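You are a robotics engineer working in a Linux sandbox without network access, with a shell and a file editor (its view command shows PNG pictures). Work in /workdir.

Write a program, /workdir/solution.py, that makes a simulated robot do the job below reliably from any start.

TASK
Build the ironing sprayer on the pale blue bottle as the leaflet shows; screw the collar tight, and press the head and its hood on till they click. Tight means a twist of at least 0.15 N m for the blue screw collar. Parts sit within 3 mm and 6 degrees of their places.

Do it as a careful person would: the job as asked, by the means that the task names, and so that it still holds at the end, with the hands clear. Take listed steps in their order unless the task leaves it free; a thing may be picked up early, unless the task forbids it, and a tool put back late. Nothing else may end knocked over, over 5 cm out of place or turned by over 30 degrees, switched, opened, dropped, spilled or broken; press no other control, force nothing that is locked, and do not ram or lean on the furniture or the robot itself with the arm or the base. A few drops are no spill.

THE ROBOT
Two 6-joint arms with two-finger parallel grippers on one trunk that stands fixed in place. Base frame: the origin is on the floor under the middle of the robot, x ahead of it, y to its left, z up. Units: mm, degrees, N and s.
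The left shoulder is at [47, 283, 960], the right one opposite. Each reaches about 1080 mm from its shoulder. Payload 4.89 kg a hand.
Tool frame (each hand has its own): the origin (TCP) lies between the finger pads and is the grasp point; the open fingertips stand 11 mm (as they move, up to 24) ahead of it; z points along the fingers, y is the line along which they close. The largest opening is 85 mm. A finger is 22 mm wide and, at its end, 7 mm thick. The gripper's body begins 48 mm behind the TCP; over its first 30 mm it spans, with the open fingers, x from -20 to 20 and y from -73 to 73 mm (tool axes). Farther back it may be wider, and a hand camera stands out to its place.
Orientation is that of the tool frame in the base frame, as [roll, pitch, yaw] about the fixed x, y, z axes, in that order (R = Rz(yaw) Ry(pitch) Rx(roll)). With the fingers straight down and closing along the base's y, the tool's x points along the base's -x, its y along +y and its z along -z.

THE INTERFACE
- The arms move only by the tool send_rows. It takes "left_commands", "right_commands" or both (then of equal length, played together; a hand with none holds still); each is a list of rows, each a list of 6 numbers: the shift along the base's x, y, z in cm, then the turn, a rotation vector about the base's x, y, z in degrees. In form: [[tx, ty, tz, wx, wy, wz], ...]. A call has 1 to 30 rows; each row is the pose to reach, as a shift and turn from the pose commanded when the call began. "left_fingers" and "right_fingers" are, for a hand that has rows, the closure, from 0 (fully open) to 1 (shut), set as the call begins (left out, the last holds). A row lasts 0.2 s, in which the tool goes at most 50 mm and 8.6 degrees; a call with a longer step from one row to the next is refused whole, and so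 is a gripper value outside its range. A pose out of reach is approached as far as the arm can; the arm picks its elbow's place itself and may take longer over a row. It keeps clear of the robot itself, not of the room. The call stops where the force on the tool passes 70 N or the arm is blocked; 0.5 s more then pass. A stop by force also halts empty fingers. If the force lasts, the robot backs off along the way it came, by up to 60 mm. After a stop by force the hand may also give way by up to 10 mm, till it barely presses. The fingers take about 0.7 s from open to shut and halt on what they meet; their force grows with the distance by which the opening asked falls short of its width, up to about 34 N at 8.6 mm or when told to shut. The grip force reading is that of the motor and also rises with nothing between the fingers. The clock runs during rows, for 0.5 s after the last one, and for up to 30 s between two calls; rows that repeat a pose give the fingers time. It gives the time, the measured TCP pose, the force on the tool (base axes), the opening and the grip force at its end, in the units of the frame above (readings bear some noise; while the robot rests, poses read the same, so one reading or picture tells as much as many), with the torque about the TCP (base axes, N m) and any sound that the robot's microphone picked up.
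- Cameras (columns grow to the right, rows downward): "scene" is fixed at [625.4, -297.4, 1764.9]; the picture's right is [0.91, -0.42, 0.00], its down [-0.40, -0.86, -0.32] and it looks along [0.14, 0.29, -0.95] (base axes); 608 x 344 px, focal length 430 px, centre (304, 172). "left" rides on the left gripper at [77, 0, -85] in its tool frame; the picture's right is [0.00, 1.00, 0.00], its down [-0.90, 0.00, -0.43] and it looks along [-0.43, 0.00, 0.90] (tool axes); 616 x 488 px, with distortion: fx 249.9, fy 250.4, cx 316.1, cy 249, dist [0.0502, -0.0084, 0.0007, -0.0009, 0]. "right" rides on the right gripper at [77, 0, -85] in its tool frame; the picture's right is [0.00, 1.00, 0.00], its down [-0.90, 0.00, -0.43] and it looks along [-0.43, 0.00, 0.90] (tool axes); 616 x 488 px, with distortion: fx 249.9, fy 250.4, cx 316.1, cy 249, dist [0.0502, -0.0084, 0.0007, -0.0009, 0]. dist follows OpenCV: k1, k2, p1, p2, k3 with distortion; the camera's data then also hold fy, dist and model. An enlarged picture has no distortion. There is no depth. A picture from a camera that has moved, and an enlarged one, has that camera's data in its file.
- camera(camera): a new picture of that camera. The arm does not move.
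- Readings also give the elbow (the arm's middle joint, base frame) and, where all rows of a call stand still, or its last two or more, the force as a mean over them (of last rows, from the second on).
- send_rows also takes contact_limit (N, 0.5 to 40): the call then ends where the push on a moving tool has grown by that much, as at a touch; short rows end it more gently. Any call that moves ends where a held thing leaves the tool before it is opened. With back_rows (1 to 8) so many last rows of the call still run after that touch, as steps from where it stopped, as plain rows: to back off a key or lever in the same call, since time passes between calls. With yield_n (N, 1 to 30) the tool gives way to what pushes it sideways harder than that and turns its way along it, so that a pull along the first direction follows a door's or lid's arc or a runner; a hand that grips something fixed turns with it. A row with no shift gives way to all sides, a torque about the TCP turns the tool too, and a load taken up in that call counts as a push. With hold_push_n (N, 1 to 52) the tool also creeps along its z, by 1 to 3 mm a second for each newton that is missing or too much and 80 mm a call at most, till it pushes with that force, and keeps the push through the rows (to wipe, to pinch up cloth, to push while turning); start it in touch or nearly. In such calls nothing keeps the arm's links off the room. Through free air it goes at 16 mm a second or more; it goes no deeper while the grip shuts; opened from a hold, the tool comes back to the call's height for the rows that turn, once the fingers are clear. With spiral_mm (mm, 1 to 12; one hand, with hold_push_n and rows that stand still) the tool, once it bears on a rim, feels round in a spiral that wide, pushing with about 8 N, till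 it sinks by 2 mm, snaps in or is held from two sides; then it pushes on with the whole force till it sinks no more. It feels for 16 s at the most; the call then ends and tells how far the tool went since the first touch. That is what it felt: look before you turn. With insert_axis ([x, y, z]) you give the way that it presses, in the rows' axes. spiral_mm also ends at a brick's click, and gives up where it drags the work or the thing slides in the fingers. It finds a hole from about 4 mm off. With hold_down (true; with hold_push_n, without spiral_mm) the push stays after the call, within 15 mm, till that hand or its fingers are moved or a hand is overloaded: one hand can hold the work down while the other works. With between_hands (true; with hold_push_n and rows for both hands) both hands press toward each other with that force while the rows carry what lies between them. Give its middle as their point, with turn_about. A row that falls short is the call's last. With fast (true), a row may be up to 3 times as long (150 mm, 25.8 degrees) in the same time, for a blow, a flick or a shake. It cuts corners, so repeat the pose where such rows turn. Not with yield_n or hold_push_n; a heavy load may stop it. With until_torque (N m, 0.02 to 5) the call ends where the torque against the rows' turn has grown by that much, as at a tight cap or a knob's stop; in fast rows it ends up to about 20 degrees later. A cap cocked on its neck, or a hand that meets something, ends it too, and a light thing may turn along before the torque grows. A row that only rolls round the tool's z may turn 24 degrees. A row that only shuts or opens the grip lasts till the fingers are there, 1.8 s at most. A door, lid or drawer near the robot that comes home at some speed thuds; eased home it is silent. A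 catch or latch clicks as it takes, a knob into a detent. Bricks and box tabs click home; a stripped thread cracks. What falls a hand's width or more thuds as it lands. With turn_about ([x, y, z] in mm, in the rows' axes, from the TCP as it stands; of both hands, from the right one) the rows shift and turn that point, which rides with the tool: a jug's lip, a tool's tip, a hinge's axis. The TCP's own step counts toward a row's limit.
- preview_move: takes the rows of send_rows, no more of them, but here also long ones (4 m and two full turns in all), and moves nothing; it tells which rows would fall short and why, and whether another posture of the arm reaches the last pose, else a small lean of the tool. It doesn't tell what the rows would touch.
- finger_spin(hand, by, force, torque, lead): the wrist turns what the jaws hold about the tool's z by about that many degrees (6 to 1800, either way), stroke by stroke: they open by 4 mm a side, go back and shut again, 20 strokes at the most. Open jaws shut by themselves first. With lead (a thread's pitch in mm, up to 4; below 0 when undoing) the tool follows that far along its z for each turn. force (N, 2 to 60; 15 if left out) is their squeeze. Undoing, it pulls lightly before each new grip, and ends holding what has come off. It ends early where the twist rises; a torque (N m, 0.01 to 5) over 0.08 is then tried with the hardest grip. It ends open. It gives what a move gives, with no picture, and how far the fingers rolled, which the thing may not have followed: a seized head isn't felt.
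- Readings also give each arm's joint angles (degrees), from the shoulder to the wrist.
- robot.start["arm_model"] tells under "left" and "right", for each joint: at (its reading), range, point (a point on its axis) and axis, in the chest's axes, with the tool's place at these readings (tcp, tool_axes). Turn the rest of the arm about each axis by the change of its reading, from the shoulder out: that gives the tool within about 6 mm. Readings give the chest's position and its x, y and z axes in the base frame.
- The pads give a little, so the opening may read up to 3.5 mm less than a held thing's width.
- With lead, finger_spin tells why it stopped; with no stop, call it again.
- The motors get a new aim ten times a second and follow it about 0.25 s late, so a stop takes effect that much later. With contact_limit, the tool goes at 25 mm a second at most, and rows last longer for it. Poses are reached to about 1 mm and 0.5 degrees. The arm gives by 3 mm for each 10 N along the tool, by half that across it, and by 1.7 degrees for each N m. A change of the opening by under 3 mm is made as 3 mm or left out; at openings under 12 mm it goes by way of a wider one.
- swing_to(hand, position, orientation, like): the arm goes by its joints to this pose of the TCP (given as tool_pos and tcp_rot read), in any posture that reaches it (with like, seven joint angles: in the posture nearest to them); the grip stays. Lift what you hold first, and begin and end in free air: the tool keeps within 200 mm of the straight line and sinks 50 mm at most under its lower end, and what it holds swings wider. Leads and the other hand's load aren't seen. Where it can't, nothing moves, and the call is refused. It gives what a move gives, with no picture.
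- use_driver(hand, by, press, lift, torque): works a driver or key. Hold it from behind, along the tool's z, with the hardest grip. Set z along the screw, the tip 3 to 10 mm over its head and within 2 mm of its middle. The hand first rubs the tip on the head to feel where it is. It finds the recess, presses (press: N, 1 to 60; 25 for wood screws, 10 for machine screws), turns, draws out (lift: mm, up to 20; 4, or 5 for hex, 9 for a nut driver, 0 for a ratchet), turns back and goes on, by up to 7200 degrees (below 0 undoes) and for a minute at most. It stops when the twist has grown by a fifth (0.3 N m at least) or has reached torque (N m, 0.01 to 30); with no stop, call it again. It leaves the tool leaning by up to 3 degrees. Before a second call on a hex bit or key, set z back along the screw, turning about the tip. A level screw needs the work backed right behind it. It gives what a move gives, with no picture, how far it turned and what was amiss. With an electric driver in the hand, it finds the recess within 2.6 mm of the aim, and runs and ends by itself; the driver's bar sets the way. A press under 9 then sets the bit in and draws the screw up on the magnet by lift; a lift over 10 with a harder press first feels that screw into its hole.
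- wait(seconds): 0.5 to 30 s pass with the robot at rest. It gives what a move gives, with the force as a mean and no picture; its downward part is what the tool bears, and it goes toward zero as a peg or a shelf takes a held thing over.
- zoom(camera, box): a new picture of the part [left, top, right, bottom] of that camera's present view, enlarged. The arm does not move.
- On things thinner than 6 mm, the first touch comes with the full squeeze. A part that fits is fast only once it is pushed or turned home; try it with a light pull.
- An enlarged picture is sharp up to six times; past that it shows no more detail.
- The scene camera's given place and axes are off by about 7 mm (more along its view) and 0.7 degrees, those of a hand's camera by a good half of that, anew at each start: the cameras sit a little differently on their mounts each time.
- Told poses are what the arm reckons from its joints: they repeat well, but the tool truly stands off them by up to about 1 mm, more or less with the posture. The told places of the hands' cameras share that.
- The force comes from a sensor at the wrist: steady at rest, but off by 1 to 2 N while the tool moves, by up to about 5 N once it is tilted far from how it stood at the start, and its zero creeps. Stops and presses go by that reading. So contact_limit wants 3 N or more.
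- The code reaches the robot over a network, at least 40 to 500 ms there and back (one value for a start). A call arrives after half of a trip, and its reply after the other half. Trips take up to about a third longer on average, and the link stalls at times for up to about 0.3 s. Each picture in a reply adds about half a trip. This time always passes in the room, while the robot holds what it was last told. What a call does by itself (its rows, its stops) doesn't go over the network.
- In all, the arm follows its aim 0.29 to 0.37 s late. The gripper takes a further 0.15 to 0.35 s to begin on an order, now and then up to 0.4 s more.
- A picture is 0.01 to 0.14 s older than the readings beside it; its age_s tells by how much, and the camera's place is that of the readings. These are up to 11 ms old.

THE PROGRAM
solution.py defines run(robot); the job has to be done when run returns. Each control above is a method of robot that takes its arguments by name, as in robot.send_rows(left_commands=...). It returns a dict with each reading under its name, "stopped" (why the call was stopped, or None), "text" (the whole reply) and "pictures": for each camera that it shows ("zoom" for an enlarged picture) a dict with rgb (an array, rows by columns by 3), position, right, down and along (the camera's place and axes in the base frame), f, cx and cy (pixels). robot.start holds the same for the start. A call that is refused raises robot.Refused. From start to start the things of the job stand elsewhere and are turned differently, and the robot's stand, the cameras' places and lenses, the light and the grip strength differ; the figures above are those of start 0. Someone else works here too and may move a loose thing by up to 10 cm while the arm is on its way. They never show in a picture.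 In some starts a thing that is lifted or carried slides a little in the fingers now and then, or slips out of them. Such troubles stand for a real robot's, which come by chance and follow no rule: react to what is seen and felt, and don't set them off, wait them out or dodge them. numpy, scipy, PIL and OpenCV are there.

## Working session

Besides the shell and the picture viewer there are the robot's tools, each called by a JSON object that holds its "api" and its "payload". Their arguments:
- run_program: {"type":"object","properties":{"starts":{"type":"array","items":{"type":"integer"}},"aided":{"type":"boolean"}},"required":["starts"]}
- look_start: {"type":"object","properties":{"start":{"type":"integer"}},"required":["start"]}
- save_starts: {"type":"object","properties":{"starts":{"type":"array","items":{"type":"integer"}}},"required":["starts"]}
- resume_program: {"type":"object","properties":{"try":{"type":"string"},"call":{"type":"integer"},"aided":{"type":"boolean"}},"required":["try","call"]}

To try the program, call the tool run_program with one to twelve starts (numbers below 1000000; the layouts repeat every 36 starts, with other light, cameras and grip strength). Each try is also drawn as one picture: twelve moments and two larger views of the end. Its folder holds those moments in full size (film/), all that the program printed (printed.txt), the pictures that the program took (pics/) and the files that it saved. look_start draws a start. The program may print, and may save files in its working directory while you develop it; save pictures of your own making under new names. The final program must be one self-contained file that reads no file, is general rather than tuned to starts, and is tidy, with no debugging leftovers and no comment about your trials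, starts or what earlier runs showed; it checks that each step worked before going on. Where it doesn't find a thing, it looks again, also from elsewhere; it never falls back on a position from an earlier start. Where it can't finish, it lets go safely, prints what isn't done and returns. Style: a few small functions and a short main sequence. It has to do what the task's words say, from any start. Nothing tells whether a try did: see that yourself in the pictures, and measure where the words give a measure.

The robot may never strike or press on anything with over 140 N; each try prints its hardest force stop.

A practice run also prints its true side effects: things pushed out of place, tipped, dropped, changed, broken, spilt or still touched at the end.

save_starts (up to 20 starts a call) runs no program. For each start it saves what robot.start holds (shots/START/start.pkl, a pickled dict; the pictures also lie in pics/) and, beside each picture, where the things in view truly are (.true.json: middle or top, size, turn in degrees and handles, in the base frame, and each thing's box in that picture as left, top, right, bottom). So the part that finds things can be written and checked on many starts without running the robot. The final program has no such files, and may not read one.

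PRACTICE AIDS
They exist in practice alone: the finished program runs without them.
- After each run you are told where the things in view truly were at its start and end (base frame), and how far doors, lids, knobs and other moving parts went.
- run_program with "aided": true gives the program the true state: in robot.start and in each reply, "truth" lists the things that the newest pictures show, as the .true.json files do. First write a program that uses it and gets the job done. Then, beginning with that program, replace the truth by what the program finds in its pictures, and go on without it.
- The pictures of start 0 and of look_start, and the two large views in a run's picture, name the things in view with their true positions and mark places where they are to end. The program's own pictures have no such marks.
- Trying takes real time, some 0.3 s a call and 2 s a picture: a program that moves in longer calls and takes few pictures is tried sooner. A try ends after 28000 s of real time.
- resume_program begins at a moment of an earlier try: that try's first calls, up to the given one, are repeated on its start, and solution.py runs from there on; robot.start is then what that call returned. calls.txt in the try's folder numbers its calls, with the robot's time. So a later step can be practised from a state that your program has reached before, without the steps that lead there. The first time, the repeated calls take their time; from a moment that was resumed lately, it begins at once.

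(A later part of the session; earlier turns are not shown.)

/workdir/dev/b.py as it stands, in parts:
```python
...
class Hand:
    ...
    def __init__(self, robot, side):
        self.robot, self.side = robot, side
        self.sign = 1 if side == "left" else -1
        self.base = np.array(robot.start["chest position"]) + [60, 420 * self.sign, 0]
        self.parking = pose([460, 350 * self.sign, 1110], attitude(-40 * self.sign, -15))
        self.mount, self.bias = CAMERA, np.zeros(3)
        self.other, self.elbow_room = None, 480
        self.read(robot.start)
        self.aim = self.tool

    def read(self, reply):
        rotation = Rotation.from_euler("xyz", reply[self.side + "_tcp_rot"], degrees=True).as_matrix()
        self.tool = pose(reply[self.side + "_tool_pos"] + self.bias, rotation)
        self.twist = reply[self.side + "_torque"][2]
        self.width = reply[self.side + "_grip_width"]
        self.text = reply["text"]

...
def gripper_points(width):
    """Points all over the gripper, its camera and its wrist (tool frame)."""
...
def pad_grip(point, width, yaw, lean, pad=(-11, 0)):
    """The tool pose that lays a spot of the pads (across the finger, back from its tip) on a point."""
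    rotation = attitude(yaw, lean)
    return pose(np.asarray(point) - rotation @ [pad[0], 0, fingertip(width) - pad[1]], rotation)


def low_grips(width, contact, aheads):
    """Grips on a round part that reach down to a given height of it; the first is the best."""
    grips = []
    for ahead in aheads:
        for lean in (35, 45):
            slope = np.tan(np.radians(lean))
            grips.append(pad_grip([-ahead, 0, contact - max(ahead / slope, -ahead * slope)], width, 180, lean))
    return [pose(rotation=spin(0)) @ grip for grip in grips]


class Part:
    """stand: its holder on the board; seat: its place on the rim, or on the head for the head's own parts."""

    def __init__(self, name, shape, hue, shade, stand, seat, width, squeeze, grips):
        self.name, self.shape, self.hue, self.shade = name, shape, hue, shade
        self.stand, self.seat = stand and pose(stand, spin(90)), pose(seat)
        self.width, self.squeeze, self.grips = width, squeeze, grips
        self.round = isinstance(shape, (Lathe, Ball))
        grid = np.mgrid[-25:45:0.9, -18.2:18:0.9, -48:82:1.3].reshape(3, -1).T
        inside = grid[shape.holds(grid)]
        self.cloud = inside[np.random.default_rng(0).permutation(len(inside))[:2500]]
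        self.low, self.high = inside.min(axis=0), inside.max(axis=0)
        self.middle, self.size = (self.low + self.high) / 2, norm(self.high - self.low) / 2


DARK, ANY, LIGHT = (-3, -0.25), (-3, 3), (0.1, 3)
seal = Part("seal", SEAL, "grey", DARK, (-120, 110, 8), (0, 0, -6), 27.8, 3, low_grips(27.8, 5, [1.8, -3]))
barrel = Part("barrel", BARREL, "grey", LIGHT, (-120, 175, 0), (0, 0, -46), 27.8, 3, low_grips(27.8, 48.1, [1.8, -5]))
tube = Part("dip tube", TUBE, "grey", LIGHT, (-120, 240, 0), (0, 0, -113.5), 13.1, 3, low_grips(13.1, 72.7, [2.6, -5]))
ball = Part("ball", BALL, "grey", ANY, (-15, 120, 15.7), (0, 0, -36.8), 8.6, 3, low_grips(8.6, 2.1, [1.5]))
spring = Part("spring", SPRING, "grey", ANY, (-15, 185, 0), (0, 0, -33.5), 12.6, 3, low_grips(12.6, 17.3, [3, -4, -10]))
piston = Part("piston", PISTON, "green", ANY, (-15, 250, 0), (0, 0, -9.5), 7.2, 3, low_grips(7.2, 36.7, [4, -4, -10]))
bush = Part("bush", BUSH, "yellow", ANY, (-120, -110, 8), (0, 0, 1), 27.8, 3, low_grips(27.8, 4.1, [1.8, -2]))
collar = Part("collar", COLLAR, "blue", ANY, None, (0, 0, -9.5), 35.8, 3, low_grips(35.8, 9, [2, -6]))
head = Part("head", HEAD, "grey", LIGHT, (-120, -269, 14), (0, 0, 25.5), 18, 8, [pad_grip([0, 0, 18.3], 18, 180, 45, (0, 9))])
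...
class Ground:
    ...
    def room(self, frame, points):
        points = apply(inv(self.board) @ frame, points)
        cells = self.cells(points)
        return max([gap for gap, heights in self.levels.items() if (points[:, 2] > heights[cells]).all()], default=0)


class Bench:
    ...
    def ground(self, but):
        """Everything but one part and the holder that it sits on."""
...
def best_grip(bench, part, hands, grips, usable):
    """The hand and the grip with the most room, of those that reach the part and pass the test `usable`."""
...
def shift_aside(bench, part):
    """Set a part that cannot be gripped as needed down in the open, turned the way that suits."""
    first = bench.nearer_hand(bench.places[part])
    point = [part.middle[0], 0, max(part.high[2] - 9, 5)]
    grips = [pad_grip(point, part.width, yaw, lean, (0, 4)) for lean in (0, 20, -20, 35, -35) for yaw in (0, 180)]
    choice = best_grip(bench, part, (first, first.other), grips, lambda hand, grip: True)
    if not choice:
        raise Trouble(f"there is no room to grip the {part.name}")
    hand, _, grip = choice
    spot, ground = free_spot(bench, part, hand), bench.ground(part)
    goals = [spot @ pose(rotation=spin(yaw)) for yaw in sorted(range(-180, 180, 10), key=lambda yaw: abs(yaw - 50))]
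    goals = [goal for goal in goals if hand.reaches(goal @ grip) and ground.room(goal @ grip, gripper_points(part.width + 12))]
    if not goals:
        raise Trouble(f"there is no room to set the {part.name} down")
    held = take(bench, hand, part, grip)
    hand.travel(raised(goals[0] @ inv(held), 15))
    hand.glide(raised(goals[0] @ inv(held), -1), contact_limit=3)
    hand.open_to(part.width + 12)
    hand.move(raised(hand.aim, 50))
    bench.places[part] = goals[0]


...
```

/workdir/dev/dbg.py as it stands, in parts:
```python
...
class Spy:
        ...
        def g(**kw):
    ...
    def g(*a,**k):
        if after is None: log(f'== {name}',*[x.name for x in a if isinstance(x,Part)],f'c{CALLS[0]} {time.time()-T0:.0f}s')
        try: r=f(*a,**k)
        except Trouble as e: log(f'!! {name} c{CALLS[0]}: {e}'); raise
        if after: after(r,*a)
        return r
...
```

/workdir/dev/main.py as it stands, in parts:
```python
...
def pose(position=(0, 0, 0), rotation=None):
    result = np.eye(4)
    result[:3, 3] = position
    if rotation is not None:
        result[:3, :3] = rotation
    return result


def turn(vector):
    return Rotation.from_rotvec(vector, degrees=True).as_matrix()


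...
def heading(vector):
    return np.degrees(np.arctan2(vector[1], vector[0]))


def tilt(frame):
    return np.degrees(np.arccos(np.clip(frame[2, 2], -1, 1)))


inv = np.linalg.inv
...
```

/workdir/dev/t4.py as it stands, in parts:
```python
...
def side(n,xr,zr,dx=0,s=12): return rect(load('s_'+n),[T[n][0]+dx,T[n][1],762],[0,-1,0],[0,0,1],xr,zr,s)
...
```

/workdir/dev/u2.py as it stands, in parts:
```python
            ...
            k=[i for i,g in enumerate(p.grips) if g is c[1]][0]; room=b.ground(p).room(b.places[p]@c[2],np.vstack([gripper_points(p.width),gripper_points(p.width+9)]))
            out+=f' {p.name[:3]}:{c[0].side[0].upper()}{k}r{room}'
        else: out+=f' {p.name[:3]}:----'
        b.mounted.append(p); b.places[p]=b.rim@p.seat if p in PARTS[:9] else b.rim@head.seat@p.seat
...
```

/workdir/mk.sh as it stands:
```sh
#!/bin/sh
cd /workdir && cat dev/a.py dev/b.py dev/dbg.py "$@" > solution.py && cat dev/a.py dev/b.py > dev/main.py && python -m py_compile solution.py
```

View /workdir/pics/m0.png

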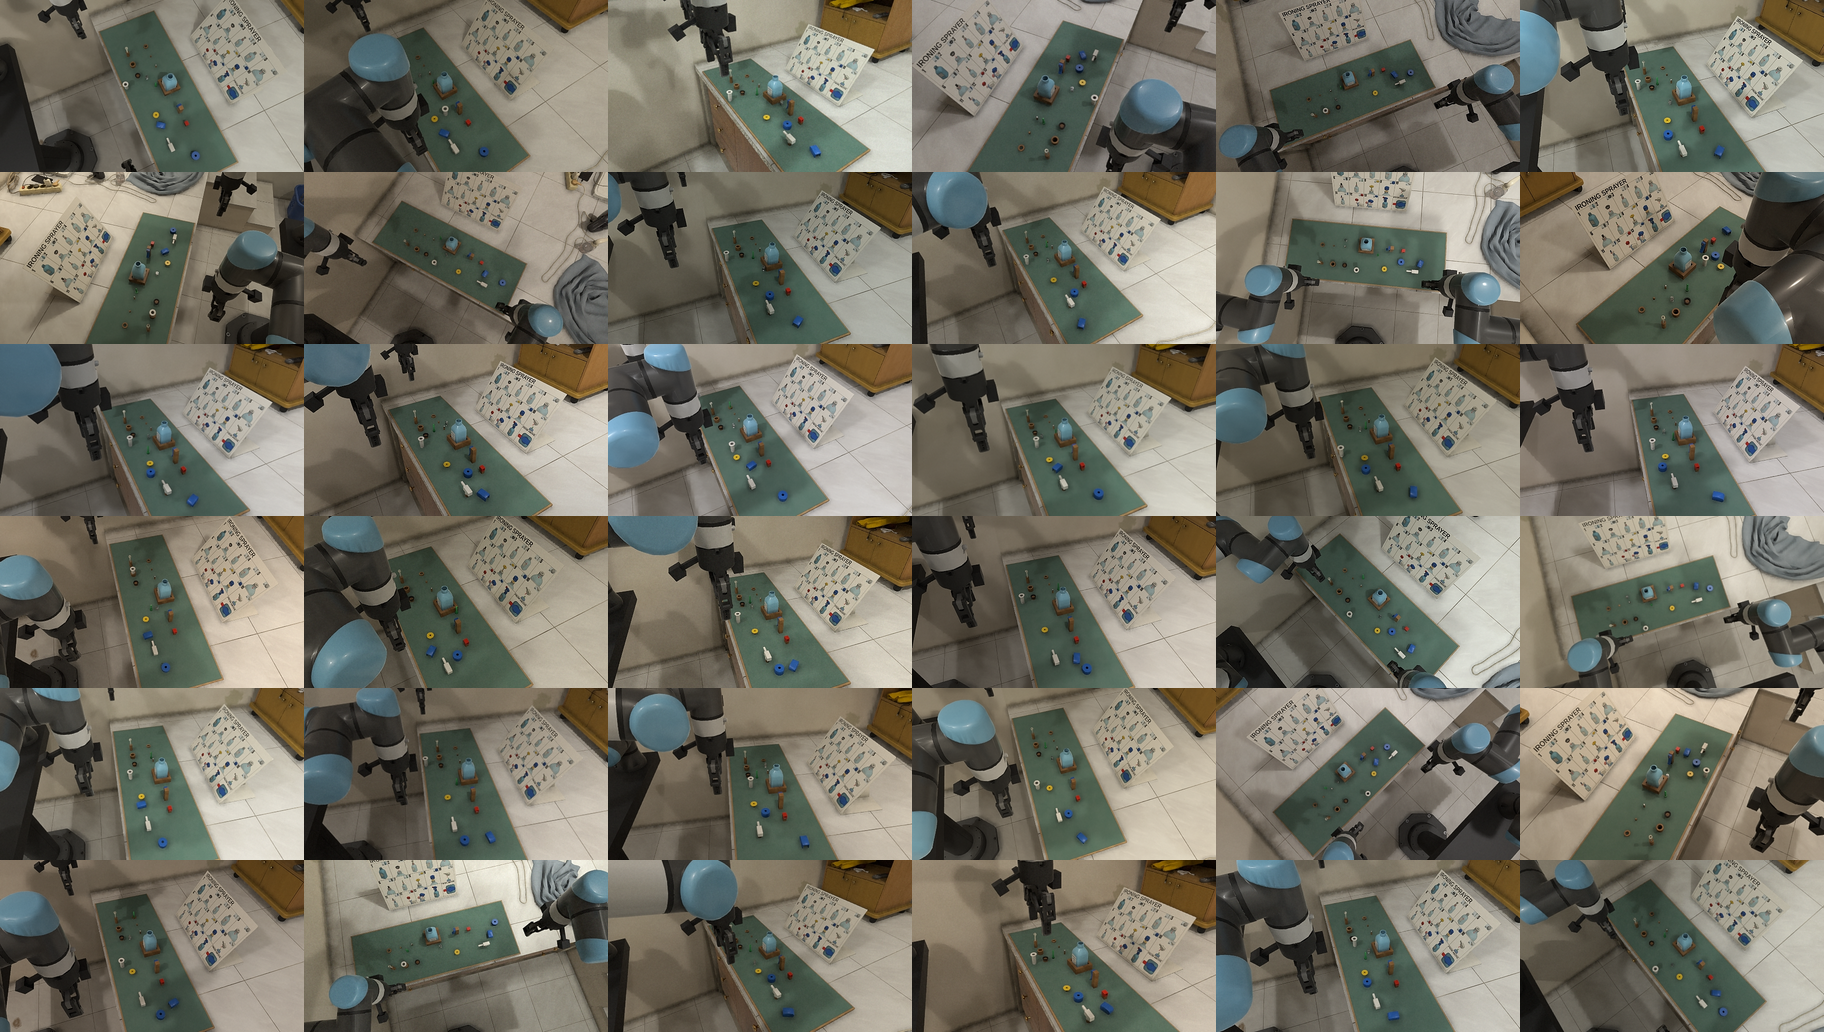

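```bash
cd /workdir && sed -n 6,9p dev/exp.py && sed -n 44,75p dev/exp.py | cut -c1-200
```

```text
def grip_pose(at,yaw,width,low,ahead,lean=35):
    R=attitude(yaw,lean)
    return pose(at+[0,0,low]+ahead*spin(yaw)[:,0]-R@[-11,0,fingertip(width)],R)
def home(h): return pose([500,310*h.sign,1080],attitude(-50*h.sign,-20))
    over=grip_pose(rim[:3,3]+[0,0,mouth+10],y0,w,low,ahead)
    side=shifted(over,38*spin(y0)[:,0])
    travel(h,side,max(990,over[2,3]+40)); print('width',h.width)
    watch(o,rim)
    v=h.look(rim[:3,3]+[0,0,min(mouth,20)],24)
    rim2,s=fit(NECK if name=='seal' else SEAL if name=='barrel' else BUSH if name=='collar' else BARREL,[v],raised(rim,{'seal':0,'barrel':-6,'collar':1}.get(name,-46)),[2,2,2,0,0,0],reach=3,screens=[(
    if name in('bush','collar'):
        rim2,s=fit(PISTON,[v],raised(rim,mouth-46),[2,2,2,0,0,0],reach=3,screens=[(shape,h.tool@held),(BARREL,rim2)])
    v=h.look(apply(h.tool@held,[0,0,height]),16)
    now,s=fit(shape,[v],v.tool@held,[2,2,1,0,0,0],reach=3); held=inv(v.tool)@now
    goal=pose([*rim2[:2,3],rim[2,3]+mouth+4],(over@held)[:3,:3])@inv(held)
    h.move(raised(goal,6)); h.settle(goal)
    u=o.look(apply(h.tool@held,[0,0,height/2-8]),height/2+20)
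    off=rims[o.side][:3,3]-rim[:3,3]
    u.camera=shifted(u.camera,-off)
    fit(shape,[u],h.tool@held,[1,1,2,2,2,0],reach=3)
    F0=h.force
    top={'seal':0,'barrel':3}.get(name,6)
    end=raised(goal,({'bush':5.5,'collar':-8}[name] if name in('bush','collar') else top+1-low)-(mouth+4))
    if name=='bush': end=raised(end,0)
    st=h.move(end,step=3,contact_limit=3.5); print('down',st,h.tool[:3,3]-end[:3,3],h.force-F0,'part z',(h.tool@held)[2,3]-rim[2,3])
    snap(o,rim[:3,3]+[0,0,10],30,f'{name}_down')
    h.open_to(w+10)
    snap(o,rim[:3,3]+[0,0,10],30,f'{name}_open')
    h.move(raised(h.aim,50),step=20)
    snap(h,rim[:3,3]+[0,0,5],20,f'{name}_top')
    o.move(home(o)); del T[name]
```

```bash
cd /workdir && python - <<'E'
s=open('dev/b.py').read()
a=s.index('def low_grips('); b=s.index('class Part:')
s=s[:a]+'''def low_grips(width, contact, setbacks):
    """Grips on a round part with the pads' corners, which touch it from a given height up; the first is the best."""
    return [pad_grip([-back, 0, contact - back * np.tan(np.radians(lean))], width, 180, lean) for back in setbacks for lean in (35, 45)]


'''+s[b:]
for o,n in (('low_grips(27.8, 5, [1.8, -3])','low_grips(27.8, 3.8, [1.8])'),('low_grips(27.8, 48.1, [1.8, -5])','low_grips(27.8, 46.8, [1.8, 8])'),
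 ('low_grips(13.1, 72.7, [2.6, -5])','low_grips(13.1, 70.8, [2.6])'),('low_grips(8.6, 2.1, [1.5])','low_grips(8.6, 1.1, [1.5])'),
 ('low_grips(12.6, 17.3, [3, -4, -10])','low_grips(12.6, 15.1, [3, 8, 12])'),('low_grips(7.2, 36.7, [4, -4, -10])','low_grips(7.2, 33.8, [4, 11])'),
 ('low_grips(27.8, 4.1, [1.8, -2])','low_grips(27.8, 2.8, [1.8])'),('low_grips(35.8, 9, [2, -6])','low_grips(35.8, 7, [2, 7])'),
 ('self.other, self.elbow_room = None, 480','self.other, self.elbow_room = None, np.inf'),
 ('for lean in (0, 20, -20, 35, -35) for yaw in (0, 180)]','''for lean in (0, 20, -20, 35, -35) for yaw in (0, 180)[:2 - part.round]]
    grips += [grip @ pose([side, 0, 0]) for grip in grips for side in (7, -7) if part.round]''')):
    assert o in s,o
    s=s.replace(o,n)
open('dev/b.py','w').write(s)
u=open('dev/u2.py').read()
u=u.replace("        else: out+=f' {p.name[:3]}:----'","""        else:
            main.take=lambda be,h,p,g:(globals().update(G=(h.side[0],round(tilt(be.places[p]@g@pose(rotation=turn([180,0,0])))),be.ground(p).room(be.places[p]@g,np.vstack([gripper_points(p.width),gripper_points(p.width+9)])))),inv(g))[1]
            for h in b.hands: h.travel=h.glide=h.open_to=h.move=lambda *a,**k:None
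            try:
                shift_aside(b,p); c=best_grip(b,p,hands,p.grips,us); out+=f' {p.name[:3]}:{G}>{(inv(b.board)@b.places[p])[:2,3].round()}{heading(b.places[p][:3,0]):.0f}{"ok" if c else "FAIL"}'
            except Trouble as e: out+=f' {p.name[:3]}:{e}'""")
u=u.replace("out+=f' {p.name[:3]}:{c[0].side[0].upper()}{k}r{room}'","out+=f' {p.name[:3]}:{c[0].side[0].upper()}{k}r{room}' if k or room<8 or p is hood else ''")
open('dev/u2.py','w').write(u)
E
./mk.sh; (python dev/u2.py $(seq 0 17) > /tmp/o1 & python dev/u2.py $(seq 18 35) > /tmp/o2; wait); cat /tmp/o1 /tmp/o2
```

```text
 0 [835   0] h88 pis:L1r8 hoo:R0r5
 1 [785 100] h88 hoo:R0r8
 2 [885  50] h88 spr:R0r2 hoo:R0r8
 3 [885 100] h76 bal:L0r3 hoo:('r', 0, 8)>[-170. -210.]50ok
 4 [885 100] h76 hoo:('r', 0, 8)>[-170. -210.]50ok
 5 [785   0] h88 sea:L1r8 hoo:('r', 0, 8)>[-170. -210.]50ok
 6 [885  50] h88 hoo:('r', 0, 8)>[-170. -210.]50ok
 7 [885  50] h88 hoo:('r', 0, 8)>[-170. -210.]50ok
 8 [935  50] h52 spr:R5r5 hoo:('r', 0, 8)>[-170. -210.]50ok
 9 [835 150] h88 bal:L0r5 col:R0r5 hoo:R0r8
10 [835   0] h88 hoo:R0r8
11 [835   0] h88 hoo:('r', 0, 8)>[-170. -210.]50ok
12 [885 150] h32 hoo:R0r8
13 [835 150] h88 hoo:R0r1
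14 [885   0] h88 hoo:('r', 0, 8)>[-170. -210.]50ok
15 [885   0] h88 pis:L1r8 hoo:('r', 0, 8)>[-170. -210.]50ok
16 [885   0] h88 hoo:R0r8
17 [935  50] h52 hoo:('r', 20, 8)>[-170. -210.]50ok
18 [885 100] h76 spr:('r', 0, 3)>[ -30. -290.]50ok hoo:('r', 0, 8)>[-170. -210.]50ok
19 [785 100] h88 pis:R2r8 hoo:('r', 0, 8)>[-170. -210.]50ok
20 [835 150] h88 hoo:R0r8
21 [835   0] h88 spr:L4r8 hoo:R0r8
22 [785 150] h88 hoo:('r', 0, 8)>[-170. -210.]50ok
23 [835 100] h88 hoo:R0r8
24 [785   0] h88 bal:L0r1 hoo:('r', 0, 5)>[-170. -210.]50ok
25 [835  50] h88 spr:L3r8 hoo:R0r8
26 [785 150] h88 hoo:R0r8
27 [785   0] h88 hoo:R0r8
28 [835 100] h88 bal:L1r8 hoo:R0r5
29 [935   0] h74 spr:R5r1 noz:R0r5 hoo:('r', 0, 2)>[-170. -210.]50ok
30 [835 150] h88 hoo:('r', 0, 8)>[-170. -210.]50ok
31 [835   0] h88 bal:L0r5 hoo:('r', 0, 8)>[-170. -210.]50ok
32 [835 100] h88 hoo:R0r8
33 [785  50] h88 sea:L1r2 spr:L4r8 hoo:R0r8
34 [835 100] h88 spr:L5r8 hoo:R0r5
35 [835 100] h88 hoo:R0r5
```

{"api": "run_program", "payload": {"starts": [0,8], "aided": true}}

```text
start 0: the program ran to its end; ended at 1210 s after 641 calls; force stops 0; side effects: none; picture: runs/029_start0/film.png
truly, at the start (base frame, mm): black neck seal middle [715.0, 110.0, 774.0], turned -90.0 degrees; white pump barrel middle [641.0, 77.0, 788.0], turned 15.0 degrees; long dip tube middle [715.0, 240.0, 802.0], turned -90.0 degrees; steel valve ball middle [820.0, 120.0, 782.0], turned -90.0 degrees; steel return spring middle [753.0, 82.0, 774.0], turned 171.0 degrees; green pump piston middle [776.0, 26.0, 785.0], turned 33.0 degrees; yellow guide bush middle [715.0, -110.0, 774.0], turned -90.0 degrees; blue trigger middle [825.0, -119.0, 806.0], turned -90.0 degrees; red spray nozzle middle [825.0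, -205.0, 784.0], turned -90.0 degrees; blue screw collar middle [797.0, -346.0, 773.0], turned 172.0 degrees; white spray head middle [715.0, -259.0, 789.0], turned -90.0 degrees; blue head hood middle [715.0, -163.0, 773.0], turned -37.0 degrees
truly, at the end (base frame, mm): black neck seal middle [835.0, 0.0, 885.0], turned -76.0 degrees; white pump barrel middle [835.0, 0.0, 867.0], turned 14.0 degrees; long dip tube middle [835.0, 0.0, 813.0], turned -110.0 degrees; steel return spring middle [835.0, 0.0, 865.0], turned 170.0 degrees; green pump piston middle [835.0, 0.0, 900.0], turned 32.0 degrees; yellow guide bush middle [835.0, 0.0, 892.0], turned -103.0 degrees; blue trigger middle [835.0, 32.0, 910.0], turned -92.0 degrees; red spray nozzle middle [729.0, 82.0, 770.0], turned 7.0 degrees; blue screw collar middle [835.0, 0.0, 888.0], turned -177.0 degrees; white spray head middle [835.0, 12.0, 926.0], turned -91.0 degrees; blue head hood middle [834.0, -5.0, 934.0], turned -91.0 degrees
truly, parts that move: top left built-in cupboard drawer slides from 0 (shut) to 353 (open) mm: 0 at the start, 0 to 0 on the way, 0 at the end; left built-in cupboard door turns from 0 (shut) to 108 (open) degrees: 0 at the start, 0 to 0 on the way, 0 at the end
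barrel trouble: stopped in row 5 (left hand): the held thing left the tool; the commanded pose is now the measured one
barrel trouble: the barrel is not where it was seen
collar trouble: stopped in row 5 (right hand): the held thing left the tool; the commanded pose is now the measured one
nozzle trouble: the head is not seen
nozzle trouble: there is no room to set the nozzle down
hood trouble: the hood does not click on
hood trouble: the hood was not found
hood trouble: the hood was not found

start 8: the program ran to its end; ended at 710 s after 381 calls; force stops 0; side effects: none; picture: runs/029_start8/film.png
truly, at the start (base frame, mm): black neck seal middle [815.0, 160.0, 774.0], turned -90.0 degrees; white pump barrel middle [737.0, 156.0, 788.0], turned 72.0 degrees; long dip tube middle [815.0, 290.0, 802.0], turned -90.0 degrees; steel return spring middle [884.0, 24.0, 774.0], turned -95.0 degrees; green pump piston middle [866.0, 126.0, 785.0], turned -57.0 degrees; yellow guide bush middle [815.0, -60.0, 774.0], turned -90.0 degrees; blue trigger middle [925.0, -69.0, 806.0], turned -90.0 degrees; red spray nozzle middle [925.0, -155.0, 784.0], turned -90.0 degrees; blue screw collar middle [846.0, -144.0, 773.0], turned 103.0 degrees; white spray head middle [815.0, -209.0, 789.0], turned -90.0 degrees; blue head hood middle [896.0, -297.0, 773.0], turned 32.0 degrees
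truly, at the end (base frame, mm): black neck seal middle [932.0, 55.0, 887.0], turned -92.0 degrees; white pump barrel middle [932.0, 54.0, 869.0], turned 70.0 degrees; long dip tube middle [934.0, 52.0, 815.0], turned -114.0 degrees; steel return spring middle [932.0, 54.0, 867.0], turned -58.0 degrees; green pump piston middle [931.0, 56.0, 902.0], turned -60.0 degrees; yellow guide bush middle [931.0, 56.0, 894.0], turned -90.0 degrees; blue trigger middle [925.0, -69.0, 806.0], turned -90.0 degrees; red spray nozzle middle [925.0, -155.0, 784.0], turned -90.0 degrees; blue screw collar middle [931.0, 55.0, 889.0], turned -149.0 degrees; white spray head middle [815.0, -209.0, 789.0], turned -90.0 degrees; blue head hood middle [896.0, -297.0, 773.0], turned 32.0 degrees; pale blue sprayer bottle middle [933.0, 52.0, 826.0], turned -91.0 degrees; sprayer work board middle [890.0, 50.0, 794.0], turned -90.0 degrees; sprayer leaflet middle [1260.0, 50.0, 883.0], turned -90.0 degrees
truly, parts that move: top left built-in cupboard drawer slides from 0 (shut) to 353 (open) mm: 0 at the start, 0 to 0 on the way, 0 at the end; left built-in cupboard door turns from 0 (shut) to 108 (open) degrees: 0 at the start, 0 to 0 on the way, 0 at the end
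Traceback (most recent call last):
  File "solution.py", line 1181, in run
    try: _run(Spy(robot))
         ~~~~^^^^^^^^^^^^
  File "solution.py", line 1109, in run
    screw_collar(bench)
    ~~~~~~~~~~~~^^^^^^^
  File "solution.py", line 1160, in g
    try: r=f(*a,**k)
           ~^^^^^^^^
  File "solution.py", line 952, in screw_collar
    raise Trouble("the collar is stuck before it is down")
<run_path>.Trouble: the collar is stuck before it is down
```

```bash
cd /workdir && cut -c1-200 runs/029_start0/log.txt | head -150
```

```text
  cal left [834.4   -1.11 885.99] [ 0.65 -0.2  -1.34] [ 0.14 -0.88 -0.02]
  cal right [834.71   0.03 886.17] [ 2.76  1.37 -5.15] [0.02 0.06 0.35]
  survey 1 left c35 seal:1.15x1 barrel:0.89x1[-194, 77] dip tube:1.05x1 ball:0.88x1 spring:0.94x1[-83, 81] piston:0.85x1[-60, 25]
  survey 2 right c38 piston:0.92x1[-58, 26] bush:1.45x1 collar:0.93x1[-40, -347] head:1.27x1 trigger:1.28x1 nozzle:1.36x1 hood:0.88x4[-120, -163]
== lower_in seal c38 51s
  survey 3 left c41 seal:1.23x1 barrel:0.90x1[-194, 77] dip tube:1.08x1 ball:1.01x1 spring:0.95x1[-83, 81] piston:0.86x1[-60, 25]
  grip seal ('left', [0], 126, 'room', 8)
  f001_SEAL take c45: [714.24 108.97 769.49] d=[-0.06  0.19  0.  ] up=[0. 0.] yaw=90.1 s=1.00
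  f002_grp find_axis c58: [834.3   -1.14 885.99] d=[-0.1  -0.04  0.  ] up=[0. 0.] yaw=0.1 s=0.87
  f003_SEAL measure_held c60: [802.47  19.62 896.36] d=[-0.35 -0.76  0.07] up=[0.8  0.48] yaw=-33.6 s=0.85
  f004_SEAL seen_seated c69: [834.44  -0.8  880.2 ] d=[0.03 0.31 0.21] up=[-0.24 -0.3 ] yaw=0.1 s=0.93
  seated True
   T black neck seal [835.0, 0.0, 885.0] -75.0 0 [881.0, 890.0]
== lower_in barrel c69 87s
  survey 4 left c73 barrel:0.89x1[-194, 77] dip tube:1.10x1 ball:0.89x2 spring:0.97x1[-83, 81] piston:0.87x1[-60, 25]
  grip barrel ('left', [0], 144, 'room', 8)
  f005_BARREL take c77: [640.4   75.95 761.49] d=[0.39 0.43 0.  ] up=[0. 0.] yaw=0.1 s=0.94
  [86 send_rows t=156.8] stopped in row 5 (left hand): the held thing left the tool; the commanded pose is now the measured one
!! lower_in c86: stopped in row 5 (left hand): the held thing left the tool; the commanded pose is now the measured one
== lower_in barrel c91 118s
  survey 5 left c93 barrel:0.91x1[-191, 81] dip tube:1.06x1 ball:1.14x1 spring:0.95x1[-83, 81] piston:0.87x1[-60, 25]
  grip barrel ('left', [0], 144, 'room', 8)
  f006_BARREL take c97: [637.46  79.1  761.49] d=[-5.72 -0.66  0.  ] up=[0. 0.] yaw=0.1 s=0.09
!! lower_in c97: the barrel is not where it was seen
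== lower_in barrel c102 135s
  survey 6 left c104 barrel:0.92x1[-172, 13] dip tube:1.08x1 ball:0.89x1 spring:0.95x1[-83, 81] piston:0.88x1[-60, 24]
  grip barrel ('left', [0], 138, 'room', 8)
  f007_BARREL take c108: [663.26  12.83 761.49] d=[0.9  1.27 0.  ] up=[0. 0.] yaw=0.1 s=0.94
  f008_grp find_axis c121: [833.66  -0.79 885.99] d=[-0.75  0.31  0.  ] up=[0. 0.] yaw=0.1 s=1.00
  f009_BARREL measure_held c123: [803.48  20.29 899.52] d=[ 1.37 -0.22  0.42] up=[-1.62 -0.8 ] yaw=-33.6 s=0.75
  f010_BARREL seen_seated c130: [834.11  -0.94 840.01] d=[-0.3   0.17  0.02] up=[-0.02 -0.25] yaw=0.1 s=0.78
  seated True
   T white pump barrel [835.0, 0.0, 867.0] 15.0 0 [841.0, 893.0]
== lower_in dip tube c130 178s
  survey 7 left c134 dip tube:1.06x1 ball:0.97x1 spring:0.94x1[-83, 81] piston:0.88x1[-60, 25]
  grip dip tube ('left', [0], 162, 'room', 8)
  f011_TUBE take c138: [714.57 239.   761.49] d=[0.39 0.22 0.  ] up=[0. 0.] yaw=90.1 s=0.98
  f012_grp find_axis c149: [833.86  -1.67 885.99] d=[-0.55 -0.57  0.  ] up=[0. 0.] yaw=0.1 s=0.97
  f013_TUBE measure_held c151: [802.21  19.55 901.87] d=[-0.12 -0.08 -0.02] up=[-0.14  0.06] yaw=-33.5 s=0.89
  f014_TUBE seen_seated c158: [834.08  -1.05 772.49] d=[-0.32  0.06  0.  ] up=[0. 0.] yaw=0.1 s=0.70
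  f015_BARREL seen_seated c158: [833.95  -1.08 839.99] d=[-0.45  0.03  0.  ] up=[0. 0.] yaw=0.1 s=0.93
  seated True
   T long dip tube [835.0, 0.0, 813.0] -109.0 0 [773.0, 853.0]
== lower_in ball c158 225s
  survey 8 left c162 ball:1.00x1 spring:0.93x1[-83, 81] piston:0.87x1[-60, 25]
  grip ball ('left', [0], 156, 'room', 8)
  f016_BALL take c166: [820.28 118.46 777.19] d=[ 0.99 -0.41  0.  ] up=[0. 0.] yaw=90.1 s=0.62
  f017_grp find_axis c177: [833.82  -1.65 885.99] d=[-0.58 -0.55  0.  ] up=[0. 0.] yaw=0.1 s=0.94
  f018_BALL measure_held c179: [801.34  20.1  901.36] d=[-0.86  0.46 -0.42] up=[ 0.08 -0.06] yaw=-33.7 s=1.00
  f019_BALL seen_seated c187: [833.99  -1.37 849.19] d=[-0.41 -0.26  0.  ] up=[0. 0.] yaw=0.1 s=1.00
  f020_BARREL seen_seated c187: [833.96  -1.38 839.99] d=[-0.44 -0.27  0.  ] up=[0. 0.] yaw=0.1 s=0.92
  seated True
   T steel valve ball [835.0, 0.0, 854.0] -100.0 7 [850.0, 859.0]
== lower_in spring c187 269s
  survey 9 left c191 spring:0.94x1[-83, 81] piston:0.88x1[-60, 24]
  grip spring ('left', [0], 150, 'room', 8)
  f021_SPRING take c195: [752.29  80.94 761.49] d=[0.94 1.05 0.  ] up=[0. 0.] yaw=0.1 s=0.93
  f022_grp find_axis c207: [834.34  -1.34 885.99] d=[-0.06 -0.24  0.  ] up=[0. 0.] yaw=0.1 s=0.93
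  f023_SPRING measure_held c209: [802.87  20.29 902.35] d=[ 0.31  0.2  -0.04] up=[-0.64 -0.88] yaw=-33.4 s=0.87
  f024_SPRING seen_seated c217: [834.12  -1.62 852.49] d=[-0.28 -0.51  0.  ] up=[0. 0.] yaw=0.1 s=0.94
  f025_BARREL seen_seated c217: [834.11  -1.43 839.99] d=[-0.29 -0.32  0.  ] up=[0. 0.] yaw=0.1 s=0.93
  seated True
   T steel return spring [835.0, -1.0, 865.0] 171.0 0 [853.0, 877.0]
== lower_in piston c217 319s
  survey 10 left c221 piston:0.88x1[-60, 25]
  grip piston ('left', [0], 144, 'room', 8)
  f026_PISTON take c225: [775.34  24.86 761.49] d=[0.86 1.12 0.  ] up=[0. 0.] yaw=0.1 s=0.77
  f027_grp find_axis c236: [834.34  -1.55 885.99] d=[-0.06 -0.44  0.  ] up=[0. 0.] yaw=0.1 s=0.90
  f028_PISTON measure_held c238: [802.3   19.91 901.45] d=[-0.04 -0.08 -0.46] up=[-0.39  0.16] yaw=-33.5 s=0.72
  f029_PISTON seen_seated c247: [834.58  -1.22 875.8 ] d=[ 0.18 -0.11 -0.69] up=[-0.85 -0.57] yaw=0.0 s=0.66
  seated True
   T green pump piston [835.0, -1.0, 900.0] 36.0 0 [877.0, 923.0]
== lower_in bush c247 374s
  survey 11 right c251 bush:1.42x1 collar:0.92x1[-40, -347] head:1.24x1 trigger:1.23x1 nozzle:1.41x1 hood:0.88x4[-121, -163]
  grip bush ('right', [0], -138, 'room', 8)
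  f030_BUSH take c255: [ 714.57 -110.91  769.49] d=[0.07 0.3  0.  ] up=[0. 0.] yaw=90.1 s=0.79
  f031_grp find_axis c265: [834.62  -1.06 885.99] d=[0.22 0.05 0.  ] up=[0. 0.] yaw=0.1 s=0.91
  f032_BUSH measure_held c267: [802.05 -21.77 931.5 ] d=[ 0.16  0.29 -0.56] up=[-1.66 -3.33] yaw=33.5 s=0.86
  f033_BUSH seen_seated c276: [834.47  -1.26 886.86] d=[ 0.07 -0.16 -0.13] up=[ 0.93 -1.3 ] yaw=0.1 s=0.77
  seated True
   T yellow guide bush [835.0, 0.0, 892.0] -100.0 0 [888.0, 896.0]
== lower_in collar c276 429s
  survey 12 right c280 collar:0.92x1[-40, -347] head:1.26x1 trigger:1.25x1 nozzle:1.41x1 hood:0.88x4[-120, -163]
  grip collar ('right', [0], -168, 'room', 8)
  f034_COLLAR take c284: [ 796.5  -347.13  761.49] d=[1.29 0.85 0.  ] up=[0. 0.] yaw=0.1 s=0.95
  [294 send_rows t=541.9] stopped in row 5 (right hand): the held thing left the tool; the commanded pose is now the measured one
!! lower_in c294: stopped in row 5 (right hand): the held thing left the tool; the commanded pose is now the measured one
== lower_in collar c299 469s
  survey 13 right c301 collar:0.93x1[-40, -351] head:1.27x1 trigger:1.26x1 nozzle:1.42x1 hood:0.88x4[-120, -163]
  grip collar ('right', [0], -168, 'room', 8)
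  f035_COLLAR take c305: [ 795.91 -351.21  761.49] d=[1.44 0.62 0.  ] up=[0. 0.] yaw=0.1 s=0.92
  f036_grp find_axis c316: [834.65  -1.24 885.99] d=[ 0.25 -0.14  0.  ] up=[0. 0.] yaw=0.1 s=0.69
  f037_COLLAR measure_held c318: [802.81 -21.21 932.41] d=[ 0.15  0.66 -0.37] up=[2.8  0.38] yaw=33.2 s=0.75
  [321 send_rows t=597.8] stopped in row 16 (right hand): contact
  f038_COLLAR seen_seated c325: [834.39  -1.81 885.11] d=[-0.01 -0.7  -0.88] up=[1.89 0.05] yaw=0.1 s=0.74
  seated True
   T blue screw collar [835.0, -1.0, 897.0] -161.0 0 [886.0, 907.0]
== screw_collar c325 518s
  f039_COLLAR screw_collar c330: [834.04  -1.48 885.21] d=[-0.36 -0.37 -0.78] up=[ 0.05 -0.03] yaw=0.1 s=0.79
  f040_COLLAR screw_collar c343: [833.89  -1.46 882.96] d=[-0.51 -0.36 -0.  ] up=[-0.15 -0.2 ] yaw=0.1 s=0.83
  f041_COLLAR screw_collar c360: [833.89  -1.45 880.73] d=[-0.52 -0.34  0.02] up=[ 0.18 -0.22] yaw=0.1 s=0.78
  f042_COLLAR screw_collar c375: [833.93  -1.5  878.48] d=[-0.48 -0.39 -0.01] up=[-0.4   0.06] yaw=0.1 s=0.82
  f043_COLLAR screw_collar c394: [833.87  -1.43 876.27] d=[-0.54 -0.33 -0.22] up=[ 0.06 -0.23] yaw=0.1 s=0.81
  f044_COLLAR screw_collar c403: [833.6   -1.03 876.34] d=[-0.81  0.08 -0.15] up=[ 0.63 -0.2 ] yaw=0.1 s=0.64
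== press_head c403 836s
  survey 14 right c406 head:1.26x1 trigger:1.24x1 nozzle:1.35x1 hood:0.88x4[-120, -163]
  grip head ('right', [0], -90, 'room', 8)
  f045_HEAD take c409: [ 714.28 -270.76  775.49] d=[-0.37 -0.54  0.  ] up=[0. 0.] yaw=89.8 s=1.00
  heading 88.5
  f046_grp find_axis c422: [834.44  -1.25 885.99] d=[ 0.04 -0.15  0.  ] up=[0. 0.] yaw=0.1 s=0.55
  f047_HEAD measure_held c424: [833.77 -65.54 931.63] d=[ 0.93  0.56 -0.68] up=[-1.13 -0.23] yaw=88.7 s=0.67
  [429 send_rows t=819.0] heard: snap | stopped in row 19 (right hand): contact
  f048_grp measure_head c434: [834.83  -1.78 912.06] d=[ 0.43 -0.67  0.57] up=[ 1.42 -0.38] yaw=88.4 s=0.80
== slide_on trigger c434 923s
  survey 15 right c437 trigger:1.25x1 nozzle:1.39x1 hood:0.88x4[-120, -163]
  grip trigger ('right', [0], -90, 'room', 8)
  f049_grp take c440: [ 823.94 -124.34  824.99] d=[-0.58  0.28  0.  ] up=[0. 0.] yaw=89.8 s=0.90
  f050_grp measure_head c455: [834.58  -0.83 912.15] d=[-0.26  0.95  0.08] up=[ 1.53 -0.37] yaw=88.3 s=0.73
  f051_TRIGGER measure_held c457: [832.65 -45.8  989.89] d=[-1.91 -0.21  0.17] up=[ 0.44 -0.38] yaw=88.4 s=0.45
  f052_grp measure_head c460: [834.02  -2.06 912.29] d=[-0.55 -1.23  0.15] up=[ 1.77 -0.18] yaw=87.7 s=0.75
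  f053_TRIGGER measure_held c462: [838.65  48.98 927.7 ] d=[ 2.91 -0.63 -0.98] up=[ 4.7 -0.1] yaw=88.4 s=0.75
  f054_grp measure_head c470: [834.89  -0.31 912.22] d=[ 0.87  1.75 -0.08] up=[1.39 1.24] yaw=89.1 s=0.69
  f055_TRIGGER seat_error c470: [835.25  21.05 929.41] d=[-0.4  -0.22 -0.13] up=[2.69 1.2 ] yaw=89.0 s=0.75
  seat error [-0.22  0.39 -0.15]
   T green pump piston [836.0, 0.0, 900.0] 32.0 2 [876.0, 923.0]
   T blue trigger [836.0, 26.0, 911.0] -93.0 2 [883.0, 939.0]
   T red spray nozzle [825.0, -205.0, 784.0] -90.0 0 [776.0, 792.0]
   T white spray head [836.0, 12.0, 926.0] -91.0 2 [912.0, 941.0]
   T blue head hood [715.0, -163.0, 773.0] -37.0 0 [762.0, 785.0]
== slide_on nozzle c470 1017s
  survey 16 right c473 nozzle:1.34x1 hood:0.88x4[-120, -163]
  grip nozzle ('right', [0], -90, 'room', 8)
  f056_NOZZLE take c476: [ 824.11 -214.56  783.49] d=[-0.5   0.95  0.  ] up=[0. 0.] yaw=89.9 s=0.93
  f057_grp measure_head c489: [834.32  -0.13 912.3 ] d=[-0.57  0.17  0.08] up=[2.5  1.44] yaw=89.1 s=0.75
  f058_NOZZLE measure_held c491: [833.6  -36.34 990.67] d=[-1.51  0.21 -0.69] up=[ 1.95 -0.25] yaw=88.7 s=0.43
  f059_grp measure_head c494: [834.23  -0.17 912.22] d=[-0.09 -0.04 -0.08] up=[2.45 1.39] yaw=88.8 s=0.75
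  f060_NOZZLE measure_held c496: [839.58  45.94 926.23] d=[ 5.17 -0.18 -0.68] up=[3.65 2.45] yaw=89.0 s=0.75
  [501 send_rows t=936.0] heard: thud
  f061_grp measure_head c504: [832.06   2.8  912.92] d=[-2.18  2.97  0.7 ] up=[3.57 1.07] yaw=88.3 s=0.29
!! seat_error c504: the head is not seen
!! slide_on c504: the head is not seen
== slide_on nozzle c509 1120s
  survey 17 right c511 nozzle:0.92x4[7, 88] hood:0.88x4[-120, -163]
  f062_NOZZLE inspect c513: [840.25  86.94 769.19] d=[-1.41  0.34  0.  ] up=[0. 0.] yaw=-131.3 s=0.44
  f063_NOZZLE inspect c513: [827.84  72.82 769.19] d=[-0.5  -0.85  0.  ] up=[0. 0.] yaw=48.7 s=0.44
  f064_NOZZLE inspect c513: [840.39  87.95 769.19] d=[ 0.69 -0.08  0.  ] up=[0. 0.] yaw=-120.1 s=0.41
  f065_NOZZLE inspect c513: [830.88  71.73 769.19] d=[ 0.6  -0.67  0.  ] up=[0. 0.] yaw=59.8 s=0.44
  grip nozzle None
== shift_aside nozzle c513 1129s
  grip nozzle ('left', [2], 49, 'room', 5)
```

```bash
cd /workdir && cut -c1-200 runs/029_start0/log.txt | sed -n '151,215p' | grep -v "^  survey" ; grep -E "^(8[2-7]|29[1-5]|49[7-9]|50[0-2]) " runs/029_start0/trace.txt
```

```text
!! shift_aside c513: there is no room to set the nozzle down
!! slide_on c513: there is no room to set the nozzle down
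== slide_on nozzle c517 1139s
  f066_NOZZLE inspect c521: [829.1   86.25 769.19] d=[1.6  1.58 0.  ] up=[0. 0.] yaw=-38.8 s=0.50
  f067_NOZZLE inspect c521: [843.66  74.52 769.19] d=[3.39 3.14 0.  ] up=[0. 0.] yaw=141.1 s=0.47
  f068_NOZZLE inspect c521: [828.85  85.16 769.19] d=[2.8  2.44 0.  ] up=[0. 0.] yaw=-34.1 s=0.47
  f069_NOZZLE inspect c521: [844.42  74.62 769.19] d=[2.71 1.42 0.  ] up=[0. 0.] yaw=145.9 s=0.47
  f070_NOZZLE inspect c521: [830.13  72.14 769.19] d=[0.9  2.13 0.  ] up=[0. 0.] yaw=56.7 s=0.48
  f071_NOZZLE inspect c521: [840.44  87.85 769.19] d=[1.78 1.93 0.  ] up=[0. 0.] yaw=-123.3 s=0.48
  grip nozzle ('right', [0], 141, 'room', 5)
  f072_NOZZLE take c526: [827.49  84.49 769.19] d=[-1.61 -1.76  0.  ] up=[0. 0.] yaw=-38.9 s=0.50
  f073_grp measure_head c541: [834.02   0.14 912.1 ] d=[-0.21  0.31 -0.12] up=[0.42 2.17] yaw=87.9 s=0.57
  f074_NOZZLE measure_held c543: [838.15 -39.33 990.84] d=[ 2.06 -2.8  -1.13] up=[2.74 1.95] yaw=89.1 s=0.44
  f075_grp measure_head c546: [834.04   1.78 911.84] d=[ 0.02  1.64 -0.26] up=[1.52 1.62] yaw=88.6 s=0.36
  f076_NOZZLE measure_held c548: [830.17  46.79 928.46] d=[-4.6  -0.22  2.2 ] up=[0.6  4.97] yaw=87.3 s=0.39
  [553 send_rows t=1032.9] heard: thud
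  f077_grp measure_head c556: [834.32   0.11 912.  ] d=[ 0.28 -1.68  0.16] up=[1.2  2.32] yaw=88.5 s=0.53
  f078_NOZZLE seat_error c556: [835.3   23.48 928.76] d=[-0.1  -3.61  0.06] up=[1.54 2.12] yaw=87.8 s=0.40
  seat error [-3.61 -0.   -0.09]
   T green pump piston [835.0, 0.0, 900.0] 31.0 3 [876.0, 923.0]
   T blue trigger [836.0, 32.0, 910.0] -92.0 3 [882.0, 938.0]
   T red spray nozzle [729.0, 82.0, 770.0] 7.0 90 [762.0, 778.0]
   T white spray head [835.0, 13.0, 926.0] -91.0 3 [911.0, 941.0]
   T blue head hood [715.0, -163.0, 773.0] -37.0 0 [762.0, 785.0]
== press_hood c556 1246s
  f079_HOOD inspect c561: [ 713.33 -164.22  761.49] d=[-0.86  0.06  0.  ] up=[0. 0.] yaw=142.8 s=0.91
  f080_HOOD inspect c561: [ 714.29 -165.14  761.49] d=[-0.85 -0.25  0.  ] up=[0. 0.] yaw=-40.4 s=0.54
  f081_HOOD inspect c561: [ 713.34 -164.22  761.49] d=[-0.66 -0.17  0.  ] up=[0. 0.] yaw=142.7 s=0.91
  f082_HOOD inspect c561: [ 714.3  -165.05  761.49] d=[-0.97 -0.39  0.  ] up=[0. 0.] yaw=-34.2 s=0.39
  grip hood ('right', [0], -37, 'room', 8)
  f083_HOOD take c565: [ 713.66 -163.98  761.49] d=[0.32 0.23 0.  ] up=[0. 0.] yaw=142.3 s=1.00
  f084_grp measure_head c578: [834.6   -0.24 912.29] d=[ 0.28 -0.35  0.29] up=[1.04 2.44] yaw=88.4 s=0.50
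  f085_HOOD measure_held c580: [833.39 -64.57 982.49] d=[ 0.05  0.23 -0.26] up=[1.54 3.13] yaw=88.5 s=0.58
  f086_grp measure_head c583: [833.91  -2.99 912.42] d=[-0.68 -2.75  0.13] up=[1.5 2.2] yaw=88.5 s=0.31
  f087_HOOD measure_held c585: [833.88  -3.19 943.17] d=[-0.42  0.14  0.02] up=[2.98 2.46] yaw=87.8 s=0.78
  [591 send_rows t=1097.5] stopped in row 12 (right hand): contact
!! press_hood c594: the hood does not click on
== press_hood c599 1385s
!! press_hood c616: the hood was not found
== press_hood c620 1441s
!! press_hood c637: the hood was not found
end c641 1496s
82 move<settle left n=2 [634.7, 79.5, 833.2] [-179.9, -34.9, -36.1] F=[-0.5, 1.7, -0.8] T=[-0.23, -0.08, -0.11] w=36.8 g=0.1
83 settle<take left n=2 [635.1, 80.4, 832.3] [-179.9, -34.9, -36.1] F=[-0.6, 1.6, -0.5] T=[-0.21, -0.07, -0.09] w=36.8 g=0.1
84 settle<take left n=2 [635.6, 79.1, 833.3] [-179.9, -34.9, -36.1] F=[-0.3, 1.7, -0.9] T=[-0.26, -0.08, -0.13] w=36.8 g=0.1
85 open_to<take left n=2 [635.6, 79.1, 833.3] [-179.9, -34.9, -36.1] F=[-0.3, 1.6, -0.8] T=[-0.24, -0.05, -0.12] w=27.3 g=6.0
86 move<take left n=5 [635.1, 79.2, 877.9] [-179.9, -34.9, -36.1] F=[-0.4, 1.7, -1.3] T=[-0.27, -0.12, -0.12] w=24.9 g=0.1
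87 move<run left n=2 [635.1, 79.4, 907.7] [-179.9, -34.9, -36.1] F=[-0.4, 1.5, -0.7] T=[-0.21, -0.06, -0.11] w=24.9 g=0.2
291 settle<take right n=2 [790.4, -347.7, 792.3] [179.8, -35.0, 12.2] F=[0.0, 0.8, 2.1] T=[-0.11, 0.28, -0.07] w=44.4 g=0.1
292 settle<take right n=2 [791.0, -346.9, 792.3] [-179.8, -34.6, 12.0] F=[0.1, 0.5, 1.8] T=[-0.06, 0.24, -0.05] w=44.4 g=0.0
293 open_to<take right n=2 [791.0, -346.9, 792.3] [-179.8, -34.6, 12.0] F=[0.2, 0.5, 1.9] T=[-0.06, 0.26, -0.05] w=35.1 g=8.4
294 move<take right n=5 [790.8, -346.8, 837.4] [-179.8, -34.6, 12.0] F=[0.5, 0.8, 1.3] T=[-0.1, 0.24, -0.08] w=32.5 g=0.1
295 move<run left n=2 [459.4, 350.2, 1139.8] [180.0, 14.9, 139.8] F=[-0.5, 1.0, -0.4] T=[-0.15, -0.06, -0.05] w=17.7 g=0.0
497 move<settle right n=2 [832.9, 52.0, 950.2] [-177.0, -42.2, 86.4] F=[-0.9, 1.9, 1.6] T=[-0.37, -0.09, -0.09] w=15.9 g=21.6
498 settle<slide_on right n=2 [833.9, 51.6, 951.0] [-177.3, -42.6, 87.1] F=[-1.2, 2.2, 1.6] T=[-0.41, -0.13, -0.14] w=15.9 g=21.5
499 settle<slide_on right n=2 [833.7, 51.5, 951.9] [-177.9, -42.4, 87.5] F=[-1.4, 2.2, 1.6] T=[-0.4, -0.15, -0.14] w=15.9 g=22.2
500 move<glide right n=8 [832.9, 34.2, 953.1] [-178.0, -42.6, 87.6] F=[-1.1, 5.1, 2.1] T=[-0.39, -0.13, -0.11] w=15.9 g=21.3
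501 open_to<slide_on right n=2 [833.0, 32.6, 952.4] [-178.0, -42.6, 87.6] F=[-1.3, 2.1, 1.6] T=[-0.38, -0.15, -0.14] w=27.5 g=0.1
502 move<slide_on right n=4 [833.2, 32.6, 987.6] [-178.0, -42.6, 87.6] F=[-1.3, 1.9, 1.4] T=[-0.36, -0.14, -0.15] w=27.5 g=0.1
```

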